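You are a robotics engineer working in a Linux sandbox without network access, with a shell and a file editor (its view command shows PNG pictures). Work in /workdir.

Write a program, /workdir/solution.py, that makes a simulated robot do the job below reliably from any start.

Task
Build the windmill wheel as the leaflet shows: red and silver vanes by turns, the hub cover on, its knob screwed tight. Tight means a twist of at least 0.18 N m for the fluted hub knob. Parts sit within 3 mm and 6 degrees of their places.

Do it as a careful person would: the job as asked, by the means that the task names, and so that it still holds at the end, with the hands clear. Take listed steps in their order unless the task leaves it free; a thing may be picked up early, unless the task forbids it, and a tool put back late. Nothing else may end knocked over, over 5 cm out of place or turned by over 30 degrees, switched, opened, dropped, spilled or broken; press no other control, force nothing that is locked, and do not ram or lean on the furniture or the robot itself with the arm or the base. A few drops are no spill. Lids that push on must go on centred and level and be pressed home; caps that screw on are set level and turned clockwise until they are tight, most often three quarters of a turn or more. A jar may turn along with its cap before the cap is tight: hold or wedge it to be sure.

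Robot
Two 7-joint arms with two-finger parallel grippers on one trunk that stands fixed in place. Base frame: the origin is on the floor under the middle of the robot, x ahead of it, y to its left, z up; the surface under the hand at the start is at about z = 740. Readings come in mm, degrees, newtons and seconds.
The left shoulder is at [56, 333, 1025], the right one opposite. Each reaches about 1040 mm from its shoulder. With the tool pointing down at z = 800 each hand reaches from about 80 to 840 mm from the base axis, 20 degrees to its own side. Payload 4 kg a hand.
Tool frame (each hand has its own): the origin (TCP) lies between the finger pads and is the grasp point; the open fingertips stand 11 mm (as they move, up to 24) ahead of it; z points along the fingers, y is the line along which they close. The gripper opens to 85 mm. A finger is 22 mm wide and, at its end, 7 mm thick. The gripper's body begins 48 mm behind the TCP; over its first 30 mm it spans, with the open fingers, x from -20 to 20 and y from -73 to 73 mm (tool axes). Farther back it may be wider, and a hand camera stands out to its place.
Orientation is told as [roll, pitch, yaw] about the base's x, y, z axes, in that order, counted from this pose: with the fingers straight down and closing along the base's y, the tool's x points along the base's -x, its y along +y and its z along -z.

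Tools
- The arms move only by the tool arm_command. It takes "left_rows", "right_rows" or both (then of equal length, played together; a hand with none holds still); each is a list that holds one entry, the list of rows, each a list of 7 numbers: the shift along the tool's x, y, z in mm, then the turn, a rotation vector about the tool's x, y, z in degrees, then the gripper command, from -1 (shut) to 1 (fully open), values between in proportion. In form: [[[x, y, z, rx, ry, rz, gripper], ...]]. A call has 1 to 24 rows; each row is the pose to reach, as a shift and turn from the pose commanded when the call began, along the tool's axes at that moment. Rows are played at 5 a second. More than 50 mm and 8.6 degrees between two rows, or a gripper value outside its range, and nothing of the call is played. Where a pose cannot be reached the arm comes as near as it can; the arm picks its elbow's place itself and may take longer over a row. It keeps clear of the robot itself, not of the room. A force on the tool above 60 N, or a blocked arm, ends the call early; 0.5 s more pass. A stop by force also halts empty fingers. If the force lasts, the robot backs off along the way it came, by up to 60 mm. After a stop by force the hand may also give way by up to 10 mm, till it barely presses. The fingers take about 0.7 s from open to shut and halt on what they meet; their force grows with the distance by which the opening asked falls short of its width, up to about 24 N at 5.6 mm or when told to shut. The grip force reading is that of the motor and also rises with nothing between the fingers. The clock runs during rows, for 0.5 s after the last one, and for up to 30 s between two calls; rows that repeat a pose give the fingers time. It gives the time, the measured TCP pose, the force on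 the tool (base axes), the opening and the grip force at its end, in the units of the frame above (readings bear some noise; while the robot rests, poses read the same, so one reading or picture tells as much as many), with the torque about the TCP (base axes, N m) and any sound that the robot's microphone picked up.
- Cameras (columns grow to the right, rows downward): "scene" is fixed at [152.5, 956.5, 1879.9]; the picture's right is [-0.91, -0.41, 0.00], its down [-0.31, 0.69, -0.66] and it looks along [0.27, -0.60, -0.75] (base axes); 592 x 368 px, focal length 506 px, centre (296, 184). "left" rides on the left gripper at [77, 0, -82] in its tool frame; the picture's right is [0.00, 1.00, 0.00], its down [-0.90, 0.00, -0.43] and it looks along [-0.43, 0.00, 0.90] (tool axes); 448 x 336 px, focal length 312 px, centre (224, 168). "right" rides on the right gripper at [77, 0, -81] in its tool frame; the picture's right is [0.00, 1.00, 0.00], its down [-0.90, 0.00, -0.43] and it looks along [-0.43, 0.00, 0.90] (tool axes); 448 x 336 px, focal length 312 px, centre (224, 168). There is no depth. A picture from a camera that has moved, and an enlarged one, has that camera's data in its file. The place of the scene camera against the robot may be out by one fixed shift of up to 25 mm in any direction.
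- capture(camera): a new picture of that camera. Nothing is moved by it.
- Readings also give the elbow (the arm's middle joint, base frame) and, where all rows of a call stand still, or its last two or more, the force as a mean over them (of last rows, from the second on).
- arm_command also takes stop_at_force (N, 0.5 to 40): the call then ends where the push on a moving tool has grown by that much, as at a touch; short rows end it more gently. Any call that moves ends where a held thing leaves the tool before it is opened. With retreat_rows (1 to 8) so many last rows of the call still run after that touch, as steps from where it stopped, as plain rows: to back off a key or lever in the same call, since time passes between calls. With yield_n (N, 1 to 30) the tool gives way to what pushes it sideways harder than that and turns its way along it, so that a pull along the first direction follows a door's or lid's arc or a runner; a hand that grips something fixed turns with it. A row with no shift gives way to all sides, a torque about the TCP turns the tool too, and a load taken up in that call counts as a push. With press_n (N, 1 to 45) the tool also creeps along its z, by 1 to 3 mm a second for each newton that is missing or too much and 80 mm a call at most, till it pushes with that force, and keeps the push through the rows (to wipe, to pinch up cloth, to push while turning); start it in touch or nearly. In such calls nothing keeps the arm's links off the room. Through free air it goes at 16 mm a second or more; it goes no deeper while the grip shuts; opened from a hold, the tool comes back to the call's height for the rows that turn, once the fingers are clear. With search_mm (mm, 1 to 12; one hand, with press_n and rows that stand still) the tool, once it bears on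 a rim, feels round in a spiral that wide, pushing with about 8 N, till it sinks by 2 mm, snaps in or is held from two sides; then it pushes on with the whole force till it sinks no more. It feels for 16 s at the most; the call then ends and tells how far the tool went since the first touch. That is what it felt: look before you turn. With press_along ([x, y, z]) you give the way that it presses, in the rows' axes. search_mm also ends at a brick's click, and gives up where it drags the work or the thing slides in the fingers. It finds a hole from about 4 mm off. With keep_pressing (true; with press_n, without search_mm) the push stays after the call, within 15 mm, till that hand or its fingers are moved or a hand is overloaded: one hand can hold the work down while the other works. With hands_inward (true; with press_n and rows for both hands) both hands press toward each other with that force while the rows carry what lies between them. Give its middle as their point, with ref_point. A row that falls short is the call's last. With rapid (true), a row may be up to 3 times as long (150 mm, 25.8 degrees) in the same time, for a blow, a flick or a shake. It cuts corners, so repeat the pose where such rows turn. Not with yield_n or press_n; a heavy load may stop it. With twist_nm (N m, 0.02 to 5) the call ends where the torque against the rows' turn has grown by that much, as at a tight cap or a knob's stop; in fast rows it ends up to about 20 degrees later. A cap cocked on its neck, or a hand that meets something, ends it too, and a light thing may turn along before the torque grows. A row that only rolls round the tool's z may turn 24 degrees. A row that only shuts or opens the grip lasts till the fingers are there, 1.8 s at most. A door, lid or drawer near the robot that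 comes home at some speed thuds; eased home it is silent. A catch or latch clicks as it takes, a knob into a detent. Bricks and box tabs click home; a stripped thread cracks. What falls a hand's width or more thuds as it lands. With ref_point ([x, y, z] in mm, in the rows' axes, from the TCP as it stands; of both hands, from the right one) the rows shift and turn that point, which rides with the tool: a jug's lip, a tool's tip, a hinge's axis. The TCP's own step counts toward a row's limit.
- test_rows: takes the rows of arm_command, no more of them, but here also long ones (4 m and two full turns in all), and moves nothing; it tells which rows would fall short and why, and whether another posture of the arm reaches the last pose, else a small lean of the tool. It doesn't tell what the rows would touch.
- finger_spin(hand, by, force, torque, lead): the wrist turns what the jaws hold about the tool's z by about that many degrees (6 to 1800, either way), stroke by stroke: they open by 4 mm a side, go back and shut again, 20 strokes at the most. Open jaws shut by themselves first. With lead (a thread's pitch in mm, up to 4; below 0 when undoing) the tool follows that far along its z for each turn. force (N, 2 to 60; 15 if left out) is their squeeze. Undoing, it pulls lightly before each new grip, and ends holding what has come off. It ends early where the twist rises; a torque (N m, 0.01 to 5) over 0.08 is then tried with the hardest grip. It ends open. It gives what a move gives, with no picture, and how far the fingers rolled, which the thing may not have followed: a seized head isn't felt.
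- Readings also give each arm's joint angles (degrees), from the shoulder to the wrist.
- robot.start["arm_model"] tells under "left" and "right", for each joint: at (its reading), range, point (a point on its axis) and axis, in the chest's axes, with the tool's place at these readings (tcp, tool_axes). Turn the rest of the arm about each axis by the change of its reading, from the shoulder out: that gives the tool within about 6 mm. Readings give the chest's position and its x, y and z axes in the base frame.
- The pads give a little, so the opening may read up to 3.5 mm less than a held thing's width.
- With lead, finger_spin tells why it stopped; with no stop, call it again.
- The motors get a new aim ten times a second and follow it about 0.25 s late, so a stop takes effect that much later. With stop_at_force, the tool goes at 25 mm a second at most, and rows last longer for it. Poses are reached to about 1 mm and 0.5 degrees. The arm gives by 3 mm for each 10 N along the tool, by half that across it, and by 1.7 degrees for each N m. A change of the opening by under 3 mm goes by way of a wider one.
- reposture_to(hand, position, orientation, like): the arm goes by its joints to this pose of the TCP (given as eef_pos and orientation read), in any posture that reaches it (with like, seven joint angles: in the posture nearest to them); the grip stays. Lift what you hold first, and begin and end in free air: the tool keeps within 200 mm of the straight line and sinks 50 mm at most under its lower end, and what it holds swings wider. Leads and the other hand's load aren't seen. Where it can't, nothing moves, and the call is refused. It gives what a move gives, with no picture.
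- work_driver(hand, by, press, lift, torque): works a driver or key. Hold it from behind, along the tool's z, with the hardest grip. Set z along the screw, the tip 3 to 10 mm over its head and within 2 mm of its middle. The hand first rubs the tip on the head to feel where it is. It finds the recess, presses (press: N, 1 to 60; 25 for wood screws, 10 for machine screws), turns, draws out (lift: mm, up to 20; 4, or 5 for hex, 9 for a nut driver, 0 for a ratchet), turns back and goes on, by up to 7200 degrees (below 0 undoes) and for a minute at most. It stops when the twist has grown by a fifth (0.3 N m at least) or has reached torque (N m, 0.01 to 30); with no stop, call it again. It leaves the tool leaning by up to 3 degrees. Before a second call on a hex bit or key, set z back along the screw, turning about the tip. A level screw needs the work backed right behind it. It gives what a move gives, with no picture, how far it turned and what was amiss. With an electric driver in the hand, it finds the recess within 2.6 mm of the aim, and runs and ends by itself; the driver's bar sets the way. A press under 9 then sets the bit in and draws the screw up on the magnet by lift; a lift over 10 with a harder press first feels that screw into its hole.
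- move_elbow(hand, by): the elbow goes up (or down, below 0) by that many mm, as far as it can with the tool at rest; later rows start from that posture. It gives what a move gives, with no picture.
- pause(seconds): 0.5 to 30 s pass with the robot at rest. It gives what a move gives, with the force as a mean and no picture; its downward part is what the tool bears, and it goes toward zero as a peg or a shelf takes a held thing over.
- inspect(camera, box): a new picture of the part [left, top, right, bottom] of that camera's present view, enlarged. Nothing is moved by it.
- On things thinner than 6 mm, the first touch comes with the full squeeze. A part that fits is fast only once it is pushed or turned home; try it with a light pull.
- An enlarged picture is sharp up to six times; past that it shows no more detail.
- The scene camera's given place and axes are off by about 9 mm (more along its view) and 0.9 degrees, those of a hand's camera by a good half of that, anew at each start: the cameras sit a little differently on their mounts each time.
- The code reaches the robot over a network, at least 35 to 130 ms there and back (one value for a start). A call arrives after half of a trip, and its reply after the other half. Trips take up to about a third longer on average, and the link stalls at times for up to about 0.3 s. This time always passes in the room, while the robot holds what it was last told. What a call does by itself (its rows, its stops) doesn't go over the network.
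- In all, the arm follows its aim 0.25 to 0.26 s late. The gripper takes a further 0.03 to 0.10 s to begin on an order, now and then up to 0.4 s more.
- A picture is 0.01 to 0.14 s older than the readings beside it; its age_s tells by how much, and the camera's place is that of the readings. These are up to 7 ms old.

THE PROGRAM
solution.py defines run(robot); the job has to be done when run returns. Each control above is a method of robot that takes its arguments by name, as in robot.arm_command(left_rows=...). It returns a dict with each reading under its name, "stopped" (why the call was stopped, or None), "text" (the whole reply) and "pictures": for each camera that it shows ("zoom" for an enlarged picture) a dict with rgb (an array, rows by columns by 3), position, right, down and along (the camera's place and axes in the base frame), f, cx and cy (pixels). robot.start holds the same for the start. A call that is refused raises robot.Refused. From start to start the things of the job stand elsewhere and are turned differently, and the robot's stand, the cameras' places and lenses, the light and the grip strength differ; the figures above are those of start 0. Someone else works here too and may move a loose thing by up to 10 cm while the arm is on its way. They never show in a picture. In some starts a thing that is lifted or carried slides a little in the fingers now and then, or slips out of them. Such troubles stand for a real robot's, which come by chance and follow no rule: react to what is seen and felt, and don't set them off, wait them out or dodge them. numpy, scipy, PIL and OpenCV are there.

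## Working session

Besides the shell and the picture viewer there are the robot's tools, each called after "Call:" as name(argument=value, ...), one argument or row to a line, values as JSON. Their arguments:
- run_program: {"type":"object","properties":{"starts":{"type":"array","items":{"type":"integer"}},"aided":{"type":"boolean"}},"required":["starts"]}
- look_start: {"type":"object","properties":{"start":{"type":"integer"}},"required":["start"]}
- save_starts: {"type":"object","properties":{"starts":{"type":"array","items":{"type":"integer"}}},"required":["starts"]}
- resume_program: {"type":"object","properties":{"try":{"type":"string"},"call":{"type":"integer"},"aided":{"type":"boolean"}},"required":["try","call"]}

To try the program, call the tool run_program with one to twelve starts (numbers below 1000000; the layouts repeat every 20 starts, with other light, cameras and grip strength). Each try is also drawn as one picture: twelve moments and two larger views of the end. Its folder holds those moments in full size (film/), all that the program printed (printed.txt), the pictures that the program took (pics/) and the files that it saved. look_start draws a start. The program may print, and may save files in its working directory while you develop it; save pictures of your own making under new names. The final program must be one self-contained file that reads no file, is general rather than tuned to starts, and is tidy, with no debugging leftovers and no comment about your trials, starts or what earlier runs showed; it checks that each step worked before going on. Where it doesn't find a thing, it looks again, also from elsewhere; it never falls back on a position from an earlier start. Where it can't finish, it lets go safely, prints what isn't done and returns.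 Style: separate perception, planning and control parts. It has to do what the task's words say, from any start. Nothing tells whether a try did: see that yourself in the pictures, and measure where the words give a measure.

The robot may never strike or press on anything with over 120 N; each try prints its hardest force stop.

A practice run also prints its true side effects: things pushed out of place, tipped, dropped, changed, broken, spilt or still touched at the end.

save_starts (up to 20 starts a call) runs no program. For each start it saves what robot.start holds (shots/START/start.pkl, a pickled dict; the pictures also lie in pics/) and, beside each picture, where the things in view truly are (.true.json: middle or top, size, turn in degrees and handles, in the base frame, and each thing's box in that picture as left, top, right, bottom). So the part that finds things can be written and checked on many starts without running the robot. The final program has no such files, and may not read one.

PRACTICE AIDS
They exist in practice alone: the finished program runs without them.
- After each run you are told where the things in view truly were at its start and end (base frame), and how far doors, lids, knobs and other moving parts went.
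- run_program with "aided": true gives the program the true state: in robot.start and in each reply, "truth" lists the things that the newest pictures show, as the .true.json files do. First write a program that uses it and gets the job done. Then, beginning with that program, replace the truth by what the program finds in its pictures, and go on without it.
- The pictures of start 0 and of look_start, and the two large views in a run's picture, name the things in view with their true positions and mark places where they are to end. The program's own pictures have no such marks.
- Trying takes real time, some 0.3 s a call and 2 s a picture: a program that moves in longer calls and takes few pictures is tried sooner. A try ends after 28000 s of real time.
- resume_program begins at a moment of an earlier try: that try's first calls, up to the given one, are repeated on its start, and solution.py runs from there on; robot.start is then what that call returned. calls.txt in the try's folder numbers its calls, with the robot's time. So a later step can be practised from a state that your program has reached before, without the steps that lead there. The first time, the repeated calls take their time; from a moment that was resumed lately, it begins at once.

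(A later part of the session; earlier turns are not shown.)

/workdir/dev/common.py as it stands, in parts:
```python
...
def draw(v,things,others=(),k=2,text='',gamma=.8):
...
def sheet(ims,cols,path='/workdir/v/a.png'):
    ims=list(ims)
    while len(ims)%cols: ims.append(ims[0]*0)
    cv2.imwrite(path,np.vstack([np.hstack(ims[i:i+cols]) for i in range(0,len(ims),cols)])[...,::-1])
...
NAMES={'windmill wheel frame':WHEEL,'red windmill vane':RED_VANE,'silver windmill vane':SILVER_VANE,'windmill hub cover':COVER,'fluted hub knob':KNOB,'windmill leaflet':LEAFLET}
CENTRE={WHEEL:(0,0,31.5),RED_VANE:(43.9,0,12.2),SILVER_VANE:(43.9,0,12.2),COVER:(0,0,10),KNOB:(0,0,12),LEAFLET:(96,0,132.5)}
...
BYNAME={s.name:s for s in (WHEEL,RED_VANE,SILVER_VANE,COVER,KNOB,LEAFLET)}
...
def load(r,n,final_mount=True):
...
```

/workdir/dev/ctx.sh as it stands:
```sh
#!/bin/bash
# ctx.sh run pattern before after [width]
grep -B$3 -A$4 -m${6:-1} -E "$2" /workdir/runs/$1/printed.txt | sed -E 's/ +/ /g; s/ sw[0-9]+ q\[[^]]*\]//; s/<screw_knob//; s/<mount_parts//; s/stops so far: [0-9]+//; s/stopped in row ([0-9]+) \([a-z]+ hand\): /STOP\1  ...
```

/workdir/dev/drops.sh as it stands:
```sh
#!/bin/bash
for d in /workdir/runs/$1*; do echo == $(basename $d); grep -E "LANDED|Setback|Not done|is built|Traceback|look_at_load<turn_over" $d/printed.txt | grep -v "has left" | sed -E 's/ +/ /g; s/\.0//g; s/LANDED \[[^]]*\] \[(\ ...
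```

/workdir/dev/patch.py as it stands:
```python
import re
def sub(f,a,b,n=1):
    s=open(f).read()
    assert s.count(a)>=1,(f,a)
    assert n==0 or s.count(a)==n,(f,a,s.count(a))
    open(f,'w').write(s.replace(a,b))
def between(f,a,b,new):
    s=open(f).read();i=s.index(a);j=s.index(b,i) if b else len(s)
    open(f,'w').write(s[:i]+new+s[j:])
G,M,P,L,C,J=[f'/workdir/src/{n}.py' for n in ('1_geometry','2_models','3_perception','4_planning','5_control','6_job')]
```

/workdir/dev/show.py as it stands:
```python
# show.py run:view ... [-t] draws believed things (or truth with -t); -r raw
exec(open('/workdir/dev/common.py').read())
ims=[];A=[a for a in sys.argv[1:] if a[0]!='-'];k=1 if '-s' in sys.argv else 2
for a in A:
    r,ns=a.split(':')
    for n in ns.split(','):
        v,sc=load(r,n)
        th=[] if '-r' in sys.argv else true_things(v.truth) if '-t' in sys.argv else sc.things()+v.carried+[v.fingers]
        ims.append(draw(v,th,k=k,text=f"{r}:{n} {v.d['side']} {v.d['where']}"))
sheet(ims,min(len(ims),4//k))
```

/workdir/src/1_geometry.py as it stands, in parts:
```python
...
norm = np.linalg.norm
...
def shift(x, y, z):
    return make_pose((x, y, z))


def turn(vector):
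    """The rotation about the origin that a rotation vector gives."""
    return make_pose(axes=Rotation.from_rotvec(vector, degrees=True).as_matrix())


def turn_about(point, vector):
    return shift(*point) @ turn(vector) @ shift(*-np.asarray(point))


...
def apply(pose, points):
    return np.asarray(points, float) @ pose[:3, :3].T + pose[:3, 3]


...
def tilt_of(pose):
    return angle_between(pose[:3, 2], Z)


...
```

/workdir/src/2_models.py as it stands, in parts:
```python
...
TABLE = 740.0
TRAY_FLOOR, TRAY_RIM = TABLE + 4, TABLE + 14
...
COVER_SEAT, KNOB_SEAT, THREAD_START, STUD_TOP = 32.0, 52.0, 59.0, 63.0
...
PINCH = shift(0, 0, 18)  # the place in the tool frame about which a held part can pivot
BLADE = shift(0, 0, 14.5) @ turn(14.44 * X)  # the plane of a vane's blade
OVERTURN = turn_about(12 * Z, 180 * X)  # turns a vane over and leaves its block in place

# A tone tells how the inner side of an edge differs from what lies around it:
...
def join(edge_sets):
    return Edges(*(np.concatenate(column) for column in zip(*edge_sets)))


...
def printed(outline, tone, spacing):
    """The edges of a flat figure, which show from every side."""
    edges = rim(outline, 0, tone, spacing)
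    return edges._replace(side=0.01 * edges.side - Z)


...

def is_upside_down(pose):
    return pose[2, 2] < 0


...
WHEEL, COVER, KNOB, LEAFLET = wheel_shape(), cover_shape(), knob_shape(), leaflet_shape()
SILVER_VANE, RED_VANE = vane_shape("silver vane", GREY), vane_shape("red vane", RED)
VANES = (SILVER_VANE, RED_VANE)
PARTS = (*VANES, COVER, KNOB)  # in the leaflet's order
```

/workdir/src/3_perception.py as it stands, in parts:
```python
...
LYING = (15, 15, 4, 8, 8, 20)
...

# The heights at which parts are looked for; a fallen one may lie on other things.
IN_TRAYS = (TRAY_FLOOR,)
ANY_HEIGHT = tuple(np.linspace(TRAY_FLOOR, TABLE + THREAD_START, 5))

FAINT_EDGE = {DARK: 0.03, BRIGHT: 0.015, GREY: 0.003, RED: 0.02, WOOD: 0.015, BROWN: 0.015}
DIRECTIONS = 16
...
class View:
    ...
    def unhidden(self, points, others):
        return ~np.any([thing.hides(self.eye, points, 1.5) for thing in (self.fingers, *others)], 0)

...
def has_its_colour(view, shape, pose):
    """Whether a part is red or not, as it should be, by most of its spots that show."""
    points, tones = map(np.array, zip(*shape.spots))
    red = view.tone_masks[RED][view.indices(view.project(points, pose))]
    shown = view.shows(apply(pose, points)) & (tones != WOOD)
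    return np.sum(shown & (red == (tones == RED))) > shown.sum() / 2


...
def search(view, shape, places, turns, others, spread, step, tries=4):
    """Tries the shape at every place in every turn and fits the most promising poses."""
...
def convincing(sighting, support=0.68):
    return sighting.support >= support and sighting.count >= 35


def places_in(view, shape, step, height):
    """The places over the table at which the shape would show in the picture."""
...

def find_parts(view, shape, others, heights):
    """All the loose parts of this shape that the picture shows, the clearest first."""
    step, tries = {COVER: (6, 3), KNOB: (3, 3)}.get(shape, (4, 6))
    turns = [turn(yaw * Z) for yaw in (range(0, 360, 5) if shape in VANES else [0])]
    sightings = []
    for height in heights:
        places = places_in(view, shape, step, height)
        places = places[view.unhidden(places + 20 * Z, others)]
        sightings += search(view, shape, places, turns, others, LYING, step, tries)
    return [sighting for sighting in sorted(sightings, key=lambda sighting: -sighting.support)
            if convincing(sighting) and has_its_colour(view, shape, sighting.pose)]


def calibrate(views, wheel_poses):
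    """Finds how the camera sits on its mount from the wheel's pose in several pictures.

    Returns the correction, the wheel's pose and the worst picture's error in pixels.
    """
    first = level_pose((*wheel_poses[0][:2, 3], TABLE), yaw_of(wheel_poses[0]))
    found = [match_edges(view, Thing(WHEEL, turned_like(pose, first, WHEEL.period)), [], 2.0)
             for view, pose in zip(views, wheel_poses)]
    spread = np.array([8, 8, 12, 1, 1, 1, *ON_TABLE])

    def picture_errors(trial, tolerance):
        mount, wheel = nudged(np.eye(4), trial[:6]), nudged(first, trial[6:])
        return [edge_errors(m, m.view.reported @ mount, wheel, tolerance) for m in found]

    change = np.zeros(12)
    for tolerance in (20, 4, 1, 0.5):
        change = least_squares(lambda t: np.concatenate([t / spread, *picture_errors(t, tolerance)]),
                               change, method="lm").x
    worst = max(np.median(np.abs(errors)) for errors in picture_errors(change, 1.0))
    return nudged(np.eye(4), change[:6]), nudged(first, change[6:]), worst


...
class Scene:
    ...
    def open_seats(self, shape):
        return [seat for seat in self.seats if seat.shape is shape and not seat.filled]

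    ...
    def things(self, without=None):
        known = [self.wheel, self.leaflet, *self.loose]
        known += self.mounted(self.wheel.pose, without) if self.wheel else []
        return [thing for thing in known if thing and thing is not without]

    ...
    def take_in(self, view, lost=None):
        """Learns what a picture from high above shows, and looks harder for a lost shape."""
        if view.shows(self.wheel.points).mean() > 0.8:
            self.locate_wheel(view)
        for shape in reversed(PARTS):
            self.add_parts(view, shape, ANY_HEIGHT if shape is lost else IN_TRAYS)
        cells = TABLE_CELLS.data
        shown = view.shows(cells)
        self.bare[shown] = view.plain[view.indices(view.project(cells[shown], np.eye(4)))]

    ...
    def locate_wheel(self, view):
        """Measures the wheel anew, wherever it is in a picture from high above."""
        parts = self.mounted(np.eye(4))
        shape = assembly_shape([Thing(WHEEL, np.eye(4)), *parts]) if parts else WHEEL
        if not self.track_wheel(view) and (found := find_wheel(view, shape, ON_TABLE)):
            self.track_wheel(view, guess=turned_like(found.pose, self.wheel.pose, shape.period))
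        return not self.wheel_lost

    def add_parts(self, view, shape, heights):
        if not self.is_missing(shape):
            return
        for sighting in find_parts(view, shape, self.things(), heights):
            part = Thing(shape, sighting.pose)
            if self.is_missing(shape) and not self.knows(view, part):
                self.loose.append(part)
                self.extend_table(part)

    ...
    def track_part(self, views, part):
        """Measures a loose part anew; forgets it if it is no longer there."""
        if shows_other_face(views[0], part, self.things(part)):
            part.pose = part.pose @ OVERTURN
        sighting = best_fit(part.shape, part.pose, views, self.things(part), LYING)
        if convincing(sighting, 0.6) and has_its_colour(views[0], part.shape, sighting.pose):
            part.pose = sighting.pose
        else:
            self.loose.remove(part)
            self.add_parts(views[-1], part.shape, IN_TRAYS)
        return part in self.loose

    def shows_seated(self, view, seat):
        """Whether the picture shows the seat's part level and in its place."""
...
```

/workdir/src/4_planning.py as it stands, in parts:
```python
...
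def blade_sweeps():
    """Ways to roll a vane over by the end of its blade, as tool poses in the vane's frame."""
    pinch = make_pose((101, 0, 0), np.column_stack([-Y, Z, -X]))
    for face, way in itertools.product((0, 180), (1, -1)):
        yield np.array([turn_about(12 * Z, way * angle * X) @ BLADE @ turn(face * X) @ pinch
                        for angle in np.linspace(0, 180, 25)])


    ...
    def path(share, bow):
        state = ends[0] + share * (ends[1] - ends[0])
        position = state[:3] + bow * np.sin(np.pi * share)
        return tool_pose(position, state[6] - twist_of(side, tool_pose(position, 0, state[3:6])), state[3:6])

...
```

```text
truly, at the start (base frame, mm): windmill wheel frame middle [565.0, 91.0, 771.0], turned 91.0 degrees; silver windmill vane middle [456.0, 558.0, 756.0], turned -47.0 degrees; red windmill vane middle [430.0, 273.0, 752.0], turned -1.0 degrees; silver windmill vane middle [417.0, 435.0, 756.0], turned 0.0 degrees; red windmill vane middle [361.0, -26.0, 752.0], turned 0.0 degrees; silver windmill vane middle [609.0, 553.0, 756.0], turned -77.0 degrees; red windmill vane middle [564.0, 435.0, 756.0], turned 0.0 degrees; silver windmill vane middle [443.0, -329.0, 756.0], turned -171.0 degrees; red windmill vane middle [461.0, -238.0, 756.0], turned -4.0 degrees; windmill hub cover middle [616.0, -238.0, 754.0], turned -4.0 degrees; fluted hub knob middle [613.0, 325.0, 756.0], turned -110.0 degrees; windmill vane tray middle [495.0, 435.0, 747.0], turned -90.0 degrees; windmill parts tray middle [539.0, -243.0, 747.0], turned -94.0 degrees
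truly, at the end (base frame, mm): windmill wheel frame middle [563.0, 89.0, 771.0], turned 90.0 degrees; silver windmill vane middle [564.0, 0.0, 760.0], turned -90.0 degrees; red windmill vane middle [499.0, 152.0, 760.0], turned 136.0 degrees; silver windmill vane middle [562.0, 179.0, 760.0], turned 91.0 degrees; red windmill vane middle [500.0, 25.0, 760.0], turned -135.0 degrees; silver windmill vane middle [653.0, 90.0, 760.0], turned 0.0 degrees; red windmill vane middle [626.0, 153.0, 760.0], turned 45.0 degrees; silver windmill vane middle [473.0, 89.0, 760.0], turned -180.0 degrees; red windmill vane middle [627.0, 26.0, 760.0], turned -45.0 degrees; windmill hub cover middle [563.0, 89.0, 782.0], turned 35.0 degrees; fluted hub knob middle [563.0, 89.0, 804.0], turned -169.0 degrees; windmill vane tray middle [495.0, 435.0, 747.0], turned -90.0 degrees; windmill parts tray middle [539.0, -243.0, 747.0], turned -94.0 degrees
.3
[366] 746s l travel<park<withdraw n15 [399.4 520.6 959.1] f-0 l0 w85.3 F[ 0.6  0.1 -0.2] T0.0 sw2 q[-22  16  10 104  -4  60  33]
The windmill wheel is built and its knob is tight.
                                                                                                                                                                                                                                                                                                                                                                                                                                                                                                                                                                                                                                                                                                                                                                                                                                                                                                                                                                                                                                                                                                                                                                                                                                                                                                                  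                                                                                                                                                                                                                                                                                                                                                                                                                                                                                                                                                                                                                                                                                                                                                                                                                                                                                                                                                                                                                                                                          
cpu 52 views 65

start 105: the program ran to its end; ended at 748 s after 334 calls; force stops 0; side effects: none; picture: runs/024_start105/film.png
truly, at the start (base frame, mm): windmill wheel frame middle [609.0, -26.0, 771.0], turned 105.0 degrees; silver windmill vane middle [520.0, 482.0, 752.0], turned 138.0 degrees; red windmill vane middle [590.0, 206.0, 756.0], turned 7.0 degrees; silver windmill vane middle [580.0, 289.0, 756.0], turned 7.0 degrees; red windmill vane middle [606.0, -273.0, 756.0], turned -14.0 degrees; silver windmill vane middle [716.0, 389.0, 756.0], turned 7.0 degrees; red windmill vane middle [726.0, 306.0, 756.0], turned 7.0 degrees; silver windmill vane middle [544.0, -478.0, 756.0], turned 56.0 degrees; red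 windmill vane middle [586.0, -354.0, 756.0], turned -14.0 degrees; windmill hub cover middle [744.0, -363.0, 754.0], turned 65.0 degrees; fluted hub knob middle [699.0, 191.0, 756.0], turned 124.0 degrees; windmill vane tray middle [658.0, 298.0, 747.0], turned -83.0 degrees; windmill parts tray middle [662.0, -373.0, 747.0], turned -104.0 degrees
truly, at the end (base frame, mm): windmill wheel frame middle [607.0, -32.0, 771.0], turned 105.0 degrees; silver windmill vane middle [520.0, -55.0, 760.0], turned -166.0 degrees; red windmill vane middle [562.0, -110.0, 760.0], turned -120.0 degrees; silver windmill vane middle [583.0, 54.0, 760.0], turned 106.0 degrees; red windmill vane middle [529.0, 13.0, 760.0], turned 150.0 degrees; silver windmill vane middle [631.0, -119.0, 760.0], turned -74.0 degrees; red windmill vane middle [651.0, 45.0, 760.0], turned 60.0 degrees; silver windmill vane middle [693.0, -9.0, 760.0], turned 15.0 degrees; red windmill vane middle [685.0, -77.0, 760.0], turned -30.0 degrees; windmill hub cover middle [607.0, -32.0, 782.0], turned 109.0 degrees; fluted hub knob middle [607.0, -32.0, 804.0], turned 70.0 degrees; windmill parts tray middle [662.0, -373.0, 747.0], turned -104.0 degrees; windmill vane tray middle [658.0, 298.0, 747.0], turned -83.0 degrees
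34] 748s r travel<park<withdraw n15 [ 400.6 -522.9  962.8] f-0 l0 w85.3 F[ 0.1 -0.2 -0.1] T-0.02 sw0 q[-26  16   4 104  -2  60  31]
The windmill wheel is built and its knob is tight.
                                                                                                                                                                                                                                                                                                                                                                                                                                                                                                                                                                                                                                                                                                                                                                                                                                                                                                                                                                                                                                                                                                                                                                                                                                                                                                                                                                                                                                                                                                                                                                                                                                                                                                                                                                                                                                                                                                                                                                                                                                                                                                                                                                                                                                                                                                         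                                                                                   
cpu 40 views 63
```

```bash
cd /workdir; sed -i 's/ | grep -v "has left"//' dev/drops.sh; dev/drops.sh 024 90 | grep -v "is built"; grep -h TWIST runs/024_*/printed.txt | awk '{printf "%s ", $2}'
```

```text
== 024_start100
3 the hub cover is caught on something
Not done: the hub cover; setting the knob on; screwing the knob tight; the last check
== 024_start101
the silver vane has left the right hand
the silver vane has left the left hand
== 024_start102
the red vane has left the right hand
9 the red vane does not lie where it was seen before
Not done: red vane 1; red vane 2; red vane 3; red vane 4; the hub cover; setting the knob 
== 024_start103
== 024_start105
the knob does not lie where it was seen before
== 024_start109
== 024_start111
the hub cover does not lie where it was seen before
the knob has left the left hand
the left arm was stopped: stopped in row 3 (left hand): the held thing left the tool; the 
2 the knob is caught on something
Not done: setting the knob on; screwing the knob tight; the last check
== 024_start112
the silver vane has left the left hand
the red vane cannot be brought over its seat
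== 024_start113
the silver vane cannot be brought over its seat
the hub cover does not lie where it was seen before
== 024_start115
== 024_start117
the hub cover does not lie where it was seen before
== 024_start118
0.299 0.366 0.367 0.467 0.395 0.423 0.367 0.361 0.39 0.417 
```

```bash
cd /workdir && dev/ctx.sh 024_start102 "has left" 3 14 170; echo; dev/ctx.sh 024_start111 "has left" 3 44 130 | grep -vE "WHEEL|travel<send"; echo; dev/ctx.sh 024_start101 "has left" 2 0 170 2;  dev/ctx.sh 024_start112 "has left" 2 0 170 2
```

```text
[121] 266s r weigh_load<take n6 [ 484.2 -214.8 862.9] f1 l3 w13.6 F[ 0.8 0.6 -0.9] T-0.01
 WEIGHT -0.0 red vane
[122] 268s r travel<send<line_up n8 [606.8 -28.2 862.1] f-34 l0 w0.2 F[-1.3 1.3 0.1] T0.01 STOP8 the held thing left the tool
Setback: the red vane has left the right hand
[123] 273s r travel<send<view_from n19 [ 606.7 -65.5 1013. ] f90 l25 w85.1 F[ 0.2 -0.4 -0.3] T0.01
[124] view 31 right view_from<overhead_views<look_for
 WHEEL True [594.4 29.7 740. ] yaw 4.4 tilt 0.0 (0.85, 354)
 SEEN 0.68/122 red vane [530.7 -96.3 740.7] yaw -36.7 tilt 17.7
[125] 278s r travel<park<send n16 [ 398.6 -520.3 959.8] f-0 l1 w85.1 F[ 0.6 -0.3 0.3] T0.02
[126] 283s l travel<send<view_from n18 [ 518.7 -133.9 840.3] f-36 l8 w84.9 F[ 0.2 -0.5 0.6] T-0.01
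[127] view 32 left reach_for
 FIT track_part 0.35/120 red vane [529.9 -95.7 738.8] yaw -33.5 tilt 10.7
Setback: the red vane does not lie where it was seen before
[128] 284s l set_opening<free_hands n1 [ 518.7 -133.8 840.3] f-36 l8 w84.9 F[-0.4 0.3 0.3] T0.0
[129] 288s l travel<park<send n18 [398.2 520.9 961.1] f0 l0 w84.9 F[0.5 0.4 0.8] T-0.02
[130] 292s r travel<send<view_from n15 [ 560.8 -153.6 1014.3] f90 l26 w85.1 F[ 0.2 0.1 -0.2] T-0.01
[131] view 33 right view_from<overhead_views<look_for
 SEEN 0.74/123 red vane [533. -91.4 739.9] yaw -39.6 tilt 28.9

[233] 434s l feel_toward<insert n2 [693.7 -80.8 849.1] f-1 l37 w30.1 F[-0.6 -0.8 0.4] T0.02
[234] 436s l feel_toward<insert n8 [694. -82.6 842. ] f-1 l37 w30.1 F[0. 0.5 0.9] T0.05 STOP6 FORCE
[235] 453s l press<wiggle_in<insert n10 [689.5 -81.1 842.6] f-2 l38 w0.0 F[-3.9 3. 11. ] T0.04 the left tool went since the first 
Setback: the knob has left the left hand
[236] 454s l travel<park<send n18 [677.5 -48.4 838.2] f-2 l36 w0.0 F[1.5 1.8 2.1] T-0.08 STOP3 the held thing left the tool
Setback: the left arm was stopped: STOP3 the held thing left the tool
[237] 458s l travel<park<send n18 [397.5 516.5 961.2] f0 l0 w0.0 F[ 0.1 0.1 -0.5] T0.01
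[239] view 57 right view_from<overhead_views<look_for
[241] view 58 right view_from<overhead_views<look_for
[243] view 59 right view_from<overhead_views<look_for
 SEEN 0.93/40 knob [717.2 -76.7 792.3] yaw -4.9 tilt 4.5
 SEEN 0.91/45 knob [716.3 -79.7 795.3] yaw -4.9 tilt 1.4
[245] view 60 right reach_for
 FIT track_part 0.97/48 knob [715.8 -82.2 797.5] yaw -6.0 tilt 0.5
[246] 472s r move<reach_for n4 [712.1 -84.8 863.8] f39 l13 w64.3 F[-0.4 -0.7 -0.2] T-0.02
[247] view 61 right reach_for
 FIT track_part 0.91/48 knob [715.3 -82.7 797.5] yaw -5.8 tilt 1.3
[248] 473s r move<take n2 [711.8 -84.9 856.4] f39 l11 w48.3 F[0.2 0.3 0.4] T-0.02
[249] 475s r feel_toward<take n7 [710.6 -85.6 831.5] f39 l11 w48.3 F[-0.2 0.2 0.4] T-0.02
[250] 476s r set_opening<take n1 [710.4 -85.3 832. ] f39 l11 w32.0 F[-0.5 -1. 0.7] T0.01
[251] 478s r move<rise<take n3 [710.5 -85.7 848. ] f39 l11 w32.0 F[ 0.3 -0.3 -4.8] T0.03
[252] 479s r weigh_load<take n6 [710.5 -85.7 847.5] f39 l11 w32.0 F[-0.1 0.5 -4.5] T0.02
 WEIGHT 4.56 knob
[253] 481s r weigh_load<take n6 [710.5 -85.7 847.5] f39 l11 w32.0 F[-0.9 0.8 -5. ] T-0.01
 WEIGHT 4.7 knob
[254] 483s r feel_toward<set_down<take n17 [711.6 -85.5 832.3] f39 l11 w32.0 F[-1.6 -0.5 -3. ] T0.01 STOP6 FORCE
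[255] 484s r set_opening<let_go<set_down n1 [710.5 -85.3 832.5] f39 l11 w46.3 F[0.1 0. 0.3] T0.0
Setback: the knob is caught on something
[256] 485s r move<rise<free_hands n2 [710.5 -85.3 836.3] f39 l11 w46.3 F[ 0.7 0.2 -0.4] T-0.01
[258] view 62 right view_from<overhead_views<look_for
 SEEN 0.98/48 knob [716.9 -81.9 791.8] yaw -5.9 tilt 0.3
 SEEN 0.98/48 knob [716.5 -82.8 794.5] yaw -5.8 tilt 2.2
[260] view 63 right reach_for
 FIT track_part 0.98/48 knob [716.3 -82.1 797.6] yaw -5.9 tilt 0.3
[261] 492s r move<reach_for n4 [711.5 -84.9 864.9] f39 l12 w63.9 F[ 0.5 -0.1 0.8] T0.0
[262] view 64 right reach_for
 FIT track_part 0.95/48 knob [716.5 -82.1 797.5] yaw -5.9 tilt 0.5
[263] 493s r move<take n2 [712.1 -85.3 856. ] f39 l13 w47.8 F[-0.2 -0.8 -0.5] T-0.03
[264] 495s r feel_toward<take n7 [713.3 -85.1 832.4] f39 l13 w47.8 F[ 0.7 0.2 -0.6] T0.0
[265] 496s r set_opening<take n1 [713.4 -84.7 832.8] f39 l13 w31.9 F[-1.4 1.4 0.7] T0.01
[266] 497s r move<rise<take n3 [713.4 -85.6 848.4] f39 l13 w31.9 F[ 0.6 0. -4.6] T0.01

[40] 82s r set_opening<take n1 [ 483.6 -324.9 782.6] f-171 l11 w13.8 F[ 0.1 -0.3 0.6] T-0.01
[41] 84s r move<rise<take n8 [ 483.5 -325.1 858.9] f-171 l11 w0.1 F[0.7 0.7 0.2] T0.0 STOP8 the held thing left the tool
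Setback: the silver vane has left the right hand
--
[115] 245s l set_opening<take n1 [423.7 593. 780.3] f-47 l6 w14.2 F[-0.4 -0.5 0.7] T-0.01
[116] 248s l move<rise<take n8 [423.6 592.9 854.3] f-47 l6 w0.5 F[ 0.6 -0.1 -0.1] T0.0 STOP8 the held thing left the tool
Setback: the silver vane has left the left hand
[97] 201s l set_opening<take n1 [632.9 382.8 781.5] f144 l20 w14.4 F[ 0.2 -0.1 -0.3] T0.01
[98] 203s l move<rise<take n9 [632. 383.3 868. ] f144 l20 w0.2 F[ 0.3 -0.3 0.7] T0.01 STOP9 the held thing left the tool
Setback: the silver vane has left the left hand
```

```bash
cd /workdir && dev/ctx.sh 024_start111 "has left" 14 0 150 | head -11; python dev/show.py 24.102:31,32
```

```text
[226] 424s l feel_toward<take n8 [859.4 29.5 779.2] f-16 l37 w47.9 F[ 0.3 -0.2 0. ] T0.03
[227] 426s l set_opening<take n1 [859.3 29.5 778.9] f-16 l37 w30.4 F[ 0.3 -0.1 -0.2] T-0.01
[228] 428s l move<rise<take n8 [858.6 27.8 854.1] f-16 l37 w30.1 F[ 0.5 -0.6 -0.7] T-0.03
[229] 430s l weigh_load<take n6 [858.5 27.8 853.8] f-16 l37 w30.1 F[ 0.6 -0.5 -0.2] T0.0
 WEIGHT 0.15 knob
[230] 432s l travel<send<line_up n6 [695.6 -77.6 851.6] f0 l36 w30.1 F[ 0.3 0.2 -1.1] T-0.02
[231] view 56 left look_at_load<line_up<insert
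 FIT measure_load 0.95/33 knob [709.4 -76.7 811.1] yaw 0.3 tilt 1.2
 WHEEL True [708. -79.7 740. ] yaw -0.4 tilt 0.0 (0.93, 94)
 HOME [693.38 -80.37 839.23]
[232] 433s l move<insert n2 [693.9 -80.9 852.7] f-1 l37 w30.1 F[ 0.1 1.4 -0.6] T-0.02
```

View /workdir/v/a.png

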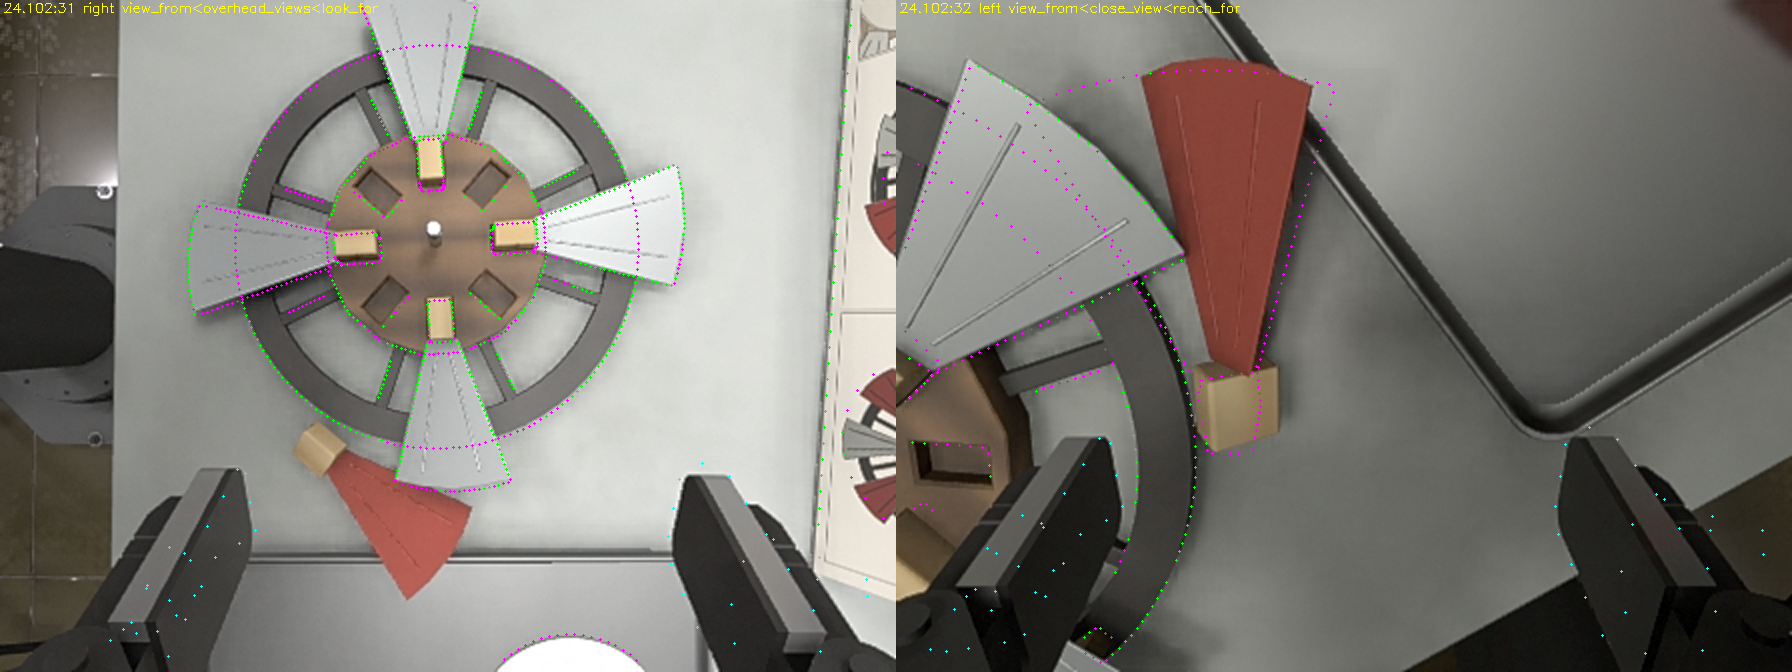

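```bash
cd /workdir && cat > /tmp/p.py <<'E'
exec(open('/workdir/dev/patch.py').read())
between(P,'# The heights at which parts are looked for','FAINT_EDGE','')
between(P,'def find_parts','def calibrate','''def fallen_poses(shape):
    """How a part may lie after a fall, but for its place and yaw: on other things, and aslant."""
    if shape not in VANES:
        return [shift(0, 0, height) for height in np.linspace(TRAY_FLOOR, TABLE + THREAD_START, 5)]
    poses = []
    for height, roll in itertools.product((2, 16, 30), (0, 28, -45, 55, -70)):
        sink = height + 6 - 35 * abs(np.sin(np.radians(roll + BLADE_PITCH)))
        poses.append(shift(0, 0, TABLE + height) @ turn_about(12 * Z, 0.6 * sink * Y) @ rolled(roll))
    return poses


def find_parts(view, shape, others, fallen):
    """All the loose parts of this shape that the picture shows, the clearest first."""
    step, tries = {COVER: (6, 3), KNOB: (3, 3)}.get(shape, (4, 3 if fallen else 6))
    sightings = []
    for pose in fallen_poses(shape) if fallen else [shift(0, 0, TRAY_FLOOR)]:
        places = places_in(view, shape, step, pose[2, 3])
        places = places[view.unhidden(places + 20 * Z, others)] * (1, 1, 0)
        turns = [turn(yaw * Z) @ pose for yaw in (range(0, 360, 5) if shape in VANES else [0])]
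        sightings += search(view, shape, places, turns, others, LYING, step, tries)
    return [sighting for sighting in sorted(sightings, key=lambda sighting: -sighting.support)
            if convincing(sighting) and has_its_colour(view, shape, sighting.pose)]


''')
sub(P,'''            self.locate_wheel(view)
        for shape in reversed(PARTS):
            self.add_parts(view, shape, ANY_HEIGHT if shape is lost else IN_TRAYS)
''','''            if self.locate_wheel(view) and lost in (COVER, KNOB):
                for seat in self.open_seats(lost):
                    seat.filled = self.shows_seated(view, seat)
        for shape in reversed(PARTS):
            self.add_parts(view, shape, fallen=shape is lost)
''')
sub(P,'def add_parts(self, view, shape, heights)','def add_parts(self, view, shape, fallen)')
sub(P,'self.things(), heights)','self.things(), fallen)')
sub(P,'part.shape, IN_TRAYS)','part.shape, fallen=True)')
sub(M,'''BLADE = shift(0, 0, 14.5) @ turn(14.44 * X)  # the plane of a vane's blade
OVERTURN = turn_about(12 * Z, 180 * X)  # turns a vane over and leaves its block in place
''','''BLADE_PITCH = 14.44
BLADE = shift(0, 0, 14.5) @ turn(BLADE_PITCH * X)  # the plane of a vane's blade
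''')
sub(M,'''def is_upside_down''','''def rolled(angle):
    """A vane's turn about the long axis of its block."""
    return turn_about(12 * Z, angle * X)


def is_upside_down''')
for f in (M,P,L,J): sub(f,'OVERTURN','rolled(180)',0)
sub(L,'turn_about(12 * Z, way * angle * X)','rolled(way * angle)')
for f in ('t_turn','t_fits'): sub(f'/workdir/dev/{f}.py','OVERTURN','rolled(180)',0)
E
python /tmp/p.py; cat > dev/t_fallen.py <<'E'
exec(open('/workdir/dev/common.py').read())
import re
from multiprocessing import Pool
cases=[]
for p in sorted(glob.glob('/workdir/runs/0*')):
    k=int(os.path.basename(p)[:3])
    if k not in map(int,sys.argv[1:]): continue
    r=f"{k}.{p.split('start')[1]}";L=open(p+'/printed.txt').read()
    for m in re.finditer(r'DROP (\w+ vane).*?LANDED \[.*?\] \[\(\d+, \((.*?)\), (\d+)\).*?view (\d+) \w+ view_from<overhead_views<look_for',L,re.S):
        cases.append((r,int(m[4]),m[1],np.array(eval(m[2])),int(m[3])))
if '24' in sys.argv: cases+=[('24.102',n,'red vane',np.array([561,-123,757.]),45) for n in (31,32,33,34)]
def job(c):
    r,n,name,centre,tilt=c;v,sc=load(r,n);t0=time.time()
    T=[t for t in v.truth or [] if NAMES.get(t['name']) is BYNAME[name]]
    if T: t=min(T,key=lambda t:norm(t['centre']-centre));centre,tilt=np.array(t['centre']),t['tilt']
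    S=find_parts(v,BYNAME[name],sc.things(),True)
    far=[s for s in S if T and min(norm(apply(s.pose,CENTRE[s.shape])-t['centre']) for t in T)>35]
    S=[s for s in S if norm(apply(s.pose,CENTRE[s.shape])-centre)<35]
    o=f'{r}:{n} t{min(tilt,180-tilt)}'
    if S: s=S[0];o+=f' got t{tilt_of(s.pose):.0f} e{norm(apply(s.pose,CENTRE[s.shape])-centre):.0f} {s.support:.2f}/{s.count}'
    else: o+=' NONE'
    return o+(f' FALSE {far[0].support:.2f}/{far[0].count}' if far else '')+f' {time.time()-t0:.0f}s'
with Pool(2) as P_: R=P_.map(job,cases,1)
for i in range(0,len(R),2): print(' | '.join(R[i:i+2]))
E
python dev/t_fallen.py 22 23 24
```

```text
22.33:16 t9 got t10 e6 0.85/111 8s | 22.33:23 t9 got t6 e5 0.79/125 6s
22.33:30 t0 got t3 e6 0.91/126 14s | 22.33:37 t1 got t3 e3 0.83/100 15s
22.33:44 t0 got t5 e7 0.87/126 2s | 22.33:51 t0 got t0 e2 0.82/130 2s
22.33:61 t0 got t3 e3 0.86/127 2s | 22.33:68 t0 got t1 e5 0.90/126 2s
22.35:15 t30 got t29 e1 0.85/130 9s | 22.35:23 t0 got t5 e21 0.71/121 6s
22.35:30 t15 got t35 e3 0.95/74 6s | 22.35:37 t11 got t9 e8 0.78/126 3s
22.35:49 t4 got t4 e6 0.84/126 4s | 22.35:58 t31 got t30 e1 0.87/123 3s
22.35:65 t23 got t35 e13 0.95/64 3s | 22.41:16 t15 got t13 e11 0.86/95 8s
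22.41:23 t0 got t3 e4 0.84/105 2s | 22.41:30 t0 got t16 e4 0.75/43 3s
22.41:37 t15 got t26 e12 0.77/125 8s | 22.41:76 t0 got t1 e2 0.83/130 1s
22.41:83 t0 got t4 e4 0.85/130 2s | 22.41:90 t21 got t18 e8 0.89/74 2s
22.43:15 t9 NONE 3s | 22.43:23 t16 got t19 e7 0.74/130 FALSE 0.73/73 3s
22.43:30 t0 got t1 e3 0.84/66 3s | 22.43:40 t35 got t34 e2 0.70/130 3s
22.43:57 t9 got t9 e2 0.86/126 3s | 22.43:64 t17 got t15 e1 0.88/119 2s
22.46:15 t16 got t16 e11 0.82/126 16s | 22.46:22 t15 got t15 e6 0.88/102 4s
22.46:29 t0 got t54 e10 0.95/57 7s | 22.46:47 t16 got t12 e4 0.74/126 18s
22.48:16 t13 got t12 e2 0.88/130 11s | 22.48:23 t0 got t51 e9 0.91/57 7s
22.48:37 t17 got t15 e7 0.91/91 6s | 22.48:56 t0 got t4 e5 0.81/78 10s
22.48:63 t17 got t16 e3 0.86/118 2s | 23.43:15 t0 got t1 e2 0.86/123 12s
23.43:22 t15 got t20 e11 0.80/130 FALSE 0.72/74 3s | 23.43:32 t0 got t4 e3 0.88/127 4s
23.43:43 t90 NONE 4s | 23.46:15 t0 NONE 6s
23.46:26 t0 got t4 e5 0.89/125 7s | 23.46:33 t6 got t3 e3 0.88/114 7s
23.46:41 t0 got t3 e2 0.84/114 9s | 23.46:48 t6 got t7 e1 0.86/112 2s
23.46:55 t27 got t45 e11 0.93/70 2s | 23.46:66 t11 got t12 e3 0.85/105 3s
23.46:73 t0 got t8 e3 0.79/45 3s | 24.102:31 t45 got t55 e1 0.85/113 2s
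24.102:32 t45 got t54 e0 0.79/57 2s | 24.102:33 t45 got t55 e1 0.84/121 3s
24.102:34 t45 got t53 e0 0.81/68 2s
```

```bash
cd /workdir && cat > /tmp/p.py <<'E'
exec(open('/workdir/dev/patch.py').read())
sub(P,'''    return [sighting for sighting in sorted(sightings, key=lambda sighting: -sighting.support)
''','''    sightings.sort(key=lambda sighting: (0.5 - sighting.support) * sighting.count)
    return [sighting for sighting in sightings
''')
E
python /tmp/p.py; python dev/t_fallen.py 22 23 24 | tr '|' '\n' | awk '{e=substr($5,2)+0; d=substr($2,2)-substr($4,2); if (e>7||d>8||d<-8||/NONE|FALSE/) print}'; python - <<'E'
exec(open('/workdir/dev/common.py').read())
ims=[]
for r,n in (('22.43',15),('22.43',23),('23.46',15),('23.43',46)):
    v,sc=load(r,n);ims.append(draw(v,find_parts(v,SILVER_VANE,sc.things(),True)[::4],k=1))
sheet(ims,4)
E
```

```text
 22.35:23 t0 got t5 e21 0.71/121 6s
 22.35:37 t11 got t9 e8 0.78/126 4s
22.41:37 t15 got t26 e12 0.77/125 9s 
22.43:15 t9 NONE 3s 
 22.43:23 t16 got t19 e7 0.74/130 FALSE 0.73/73 3s
22.43:30 t0 got t9 e12 0.73/115 3s 
22.46:15 t16 got t16 e11 0.82/126 16s 
22.46:29 t0 got t54 e10 0.95/57 7s 
 22.48:23 t0 got t51 e9 0.91/57 6s
23.43:22 t15 got t20 e11 0.80/130 FALSE 0.72/74 3s 
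23.43:43 t90 NONE 3s 
 23.46:15 t0 NONE 6s
 24.102:31 t45 got t55 e1 0.85/114 2s
24.102:32 t45 got t54 e0 0.79/58 1s 
 24.102:33 t45 got t55 e1 0.84/121 2s
```

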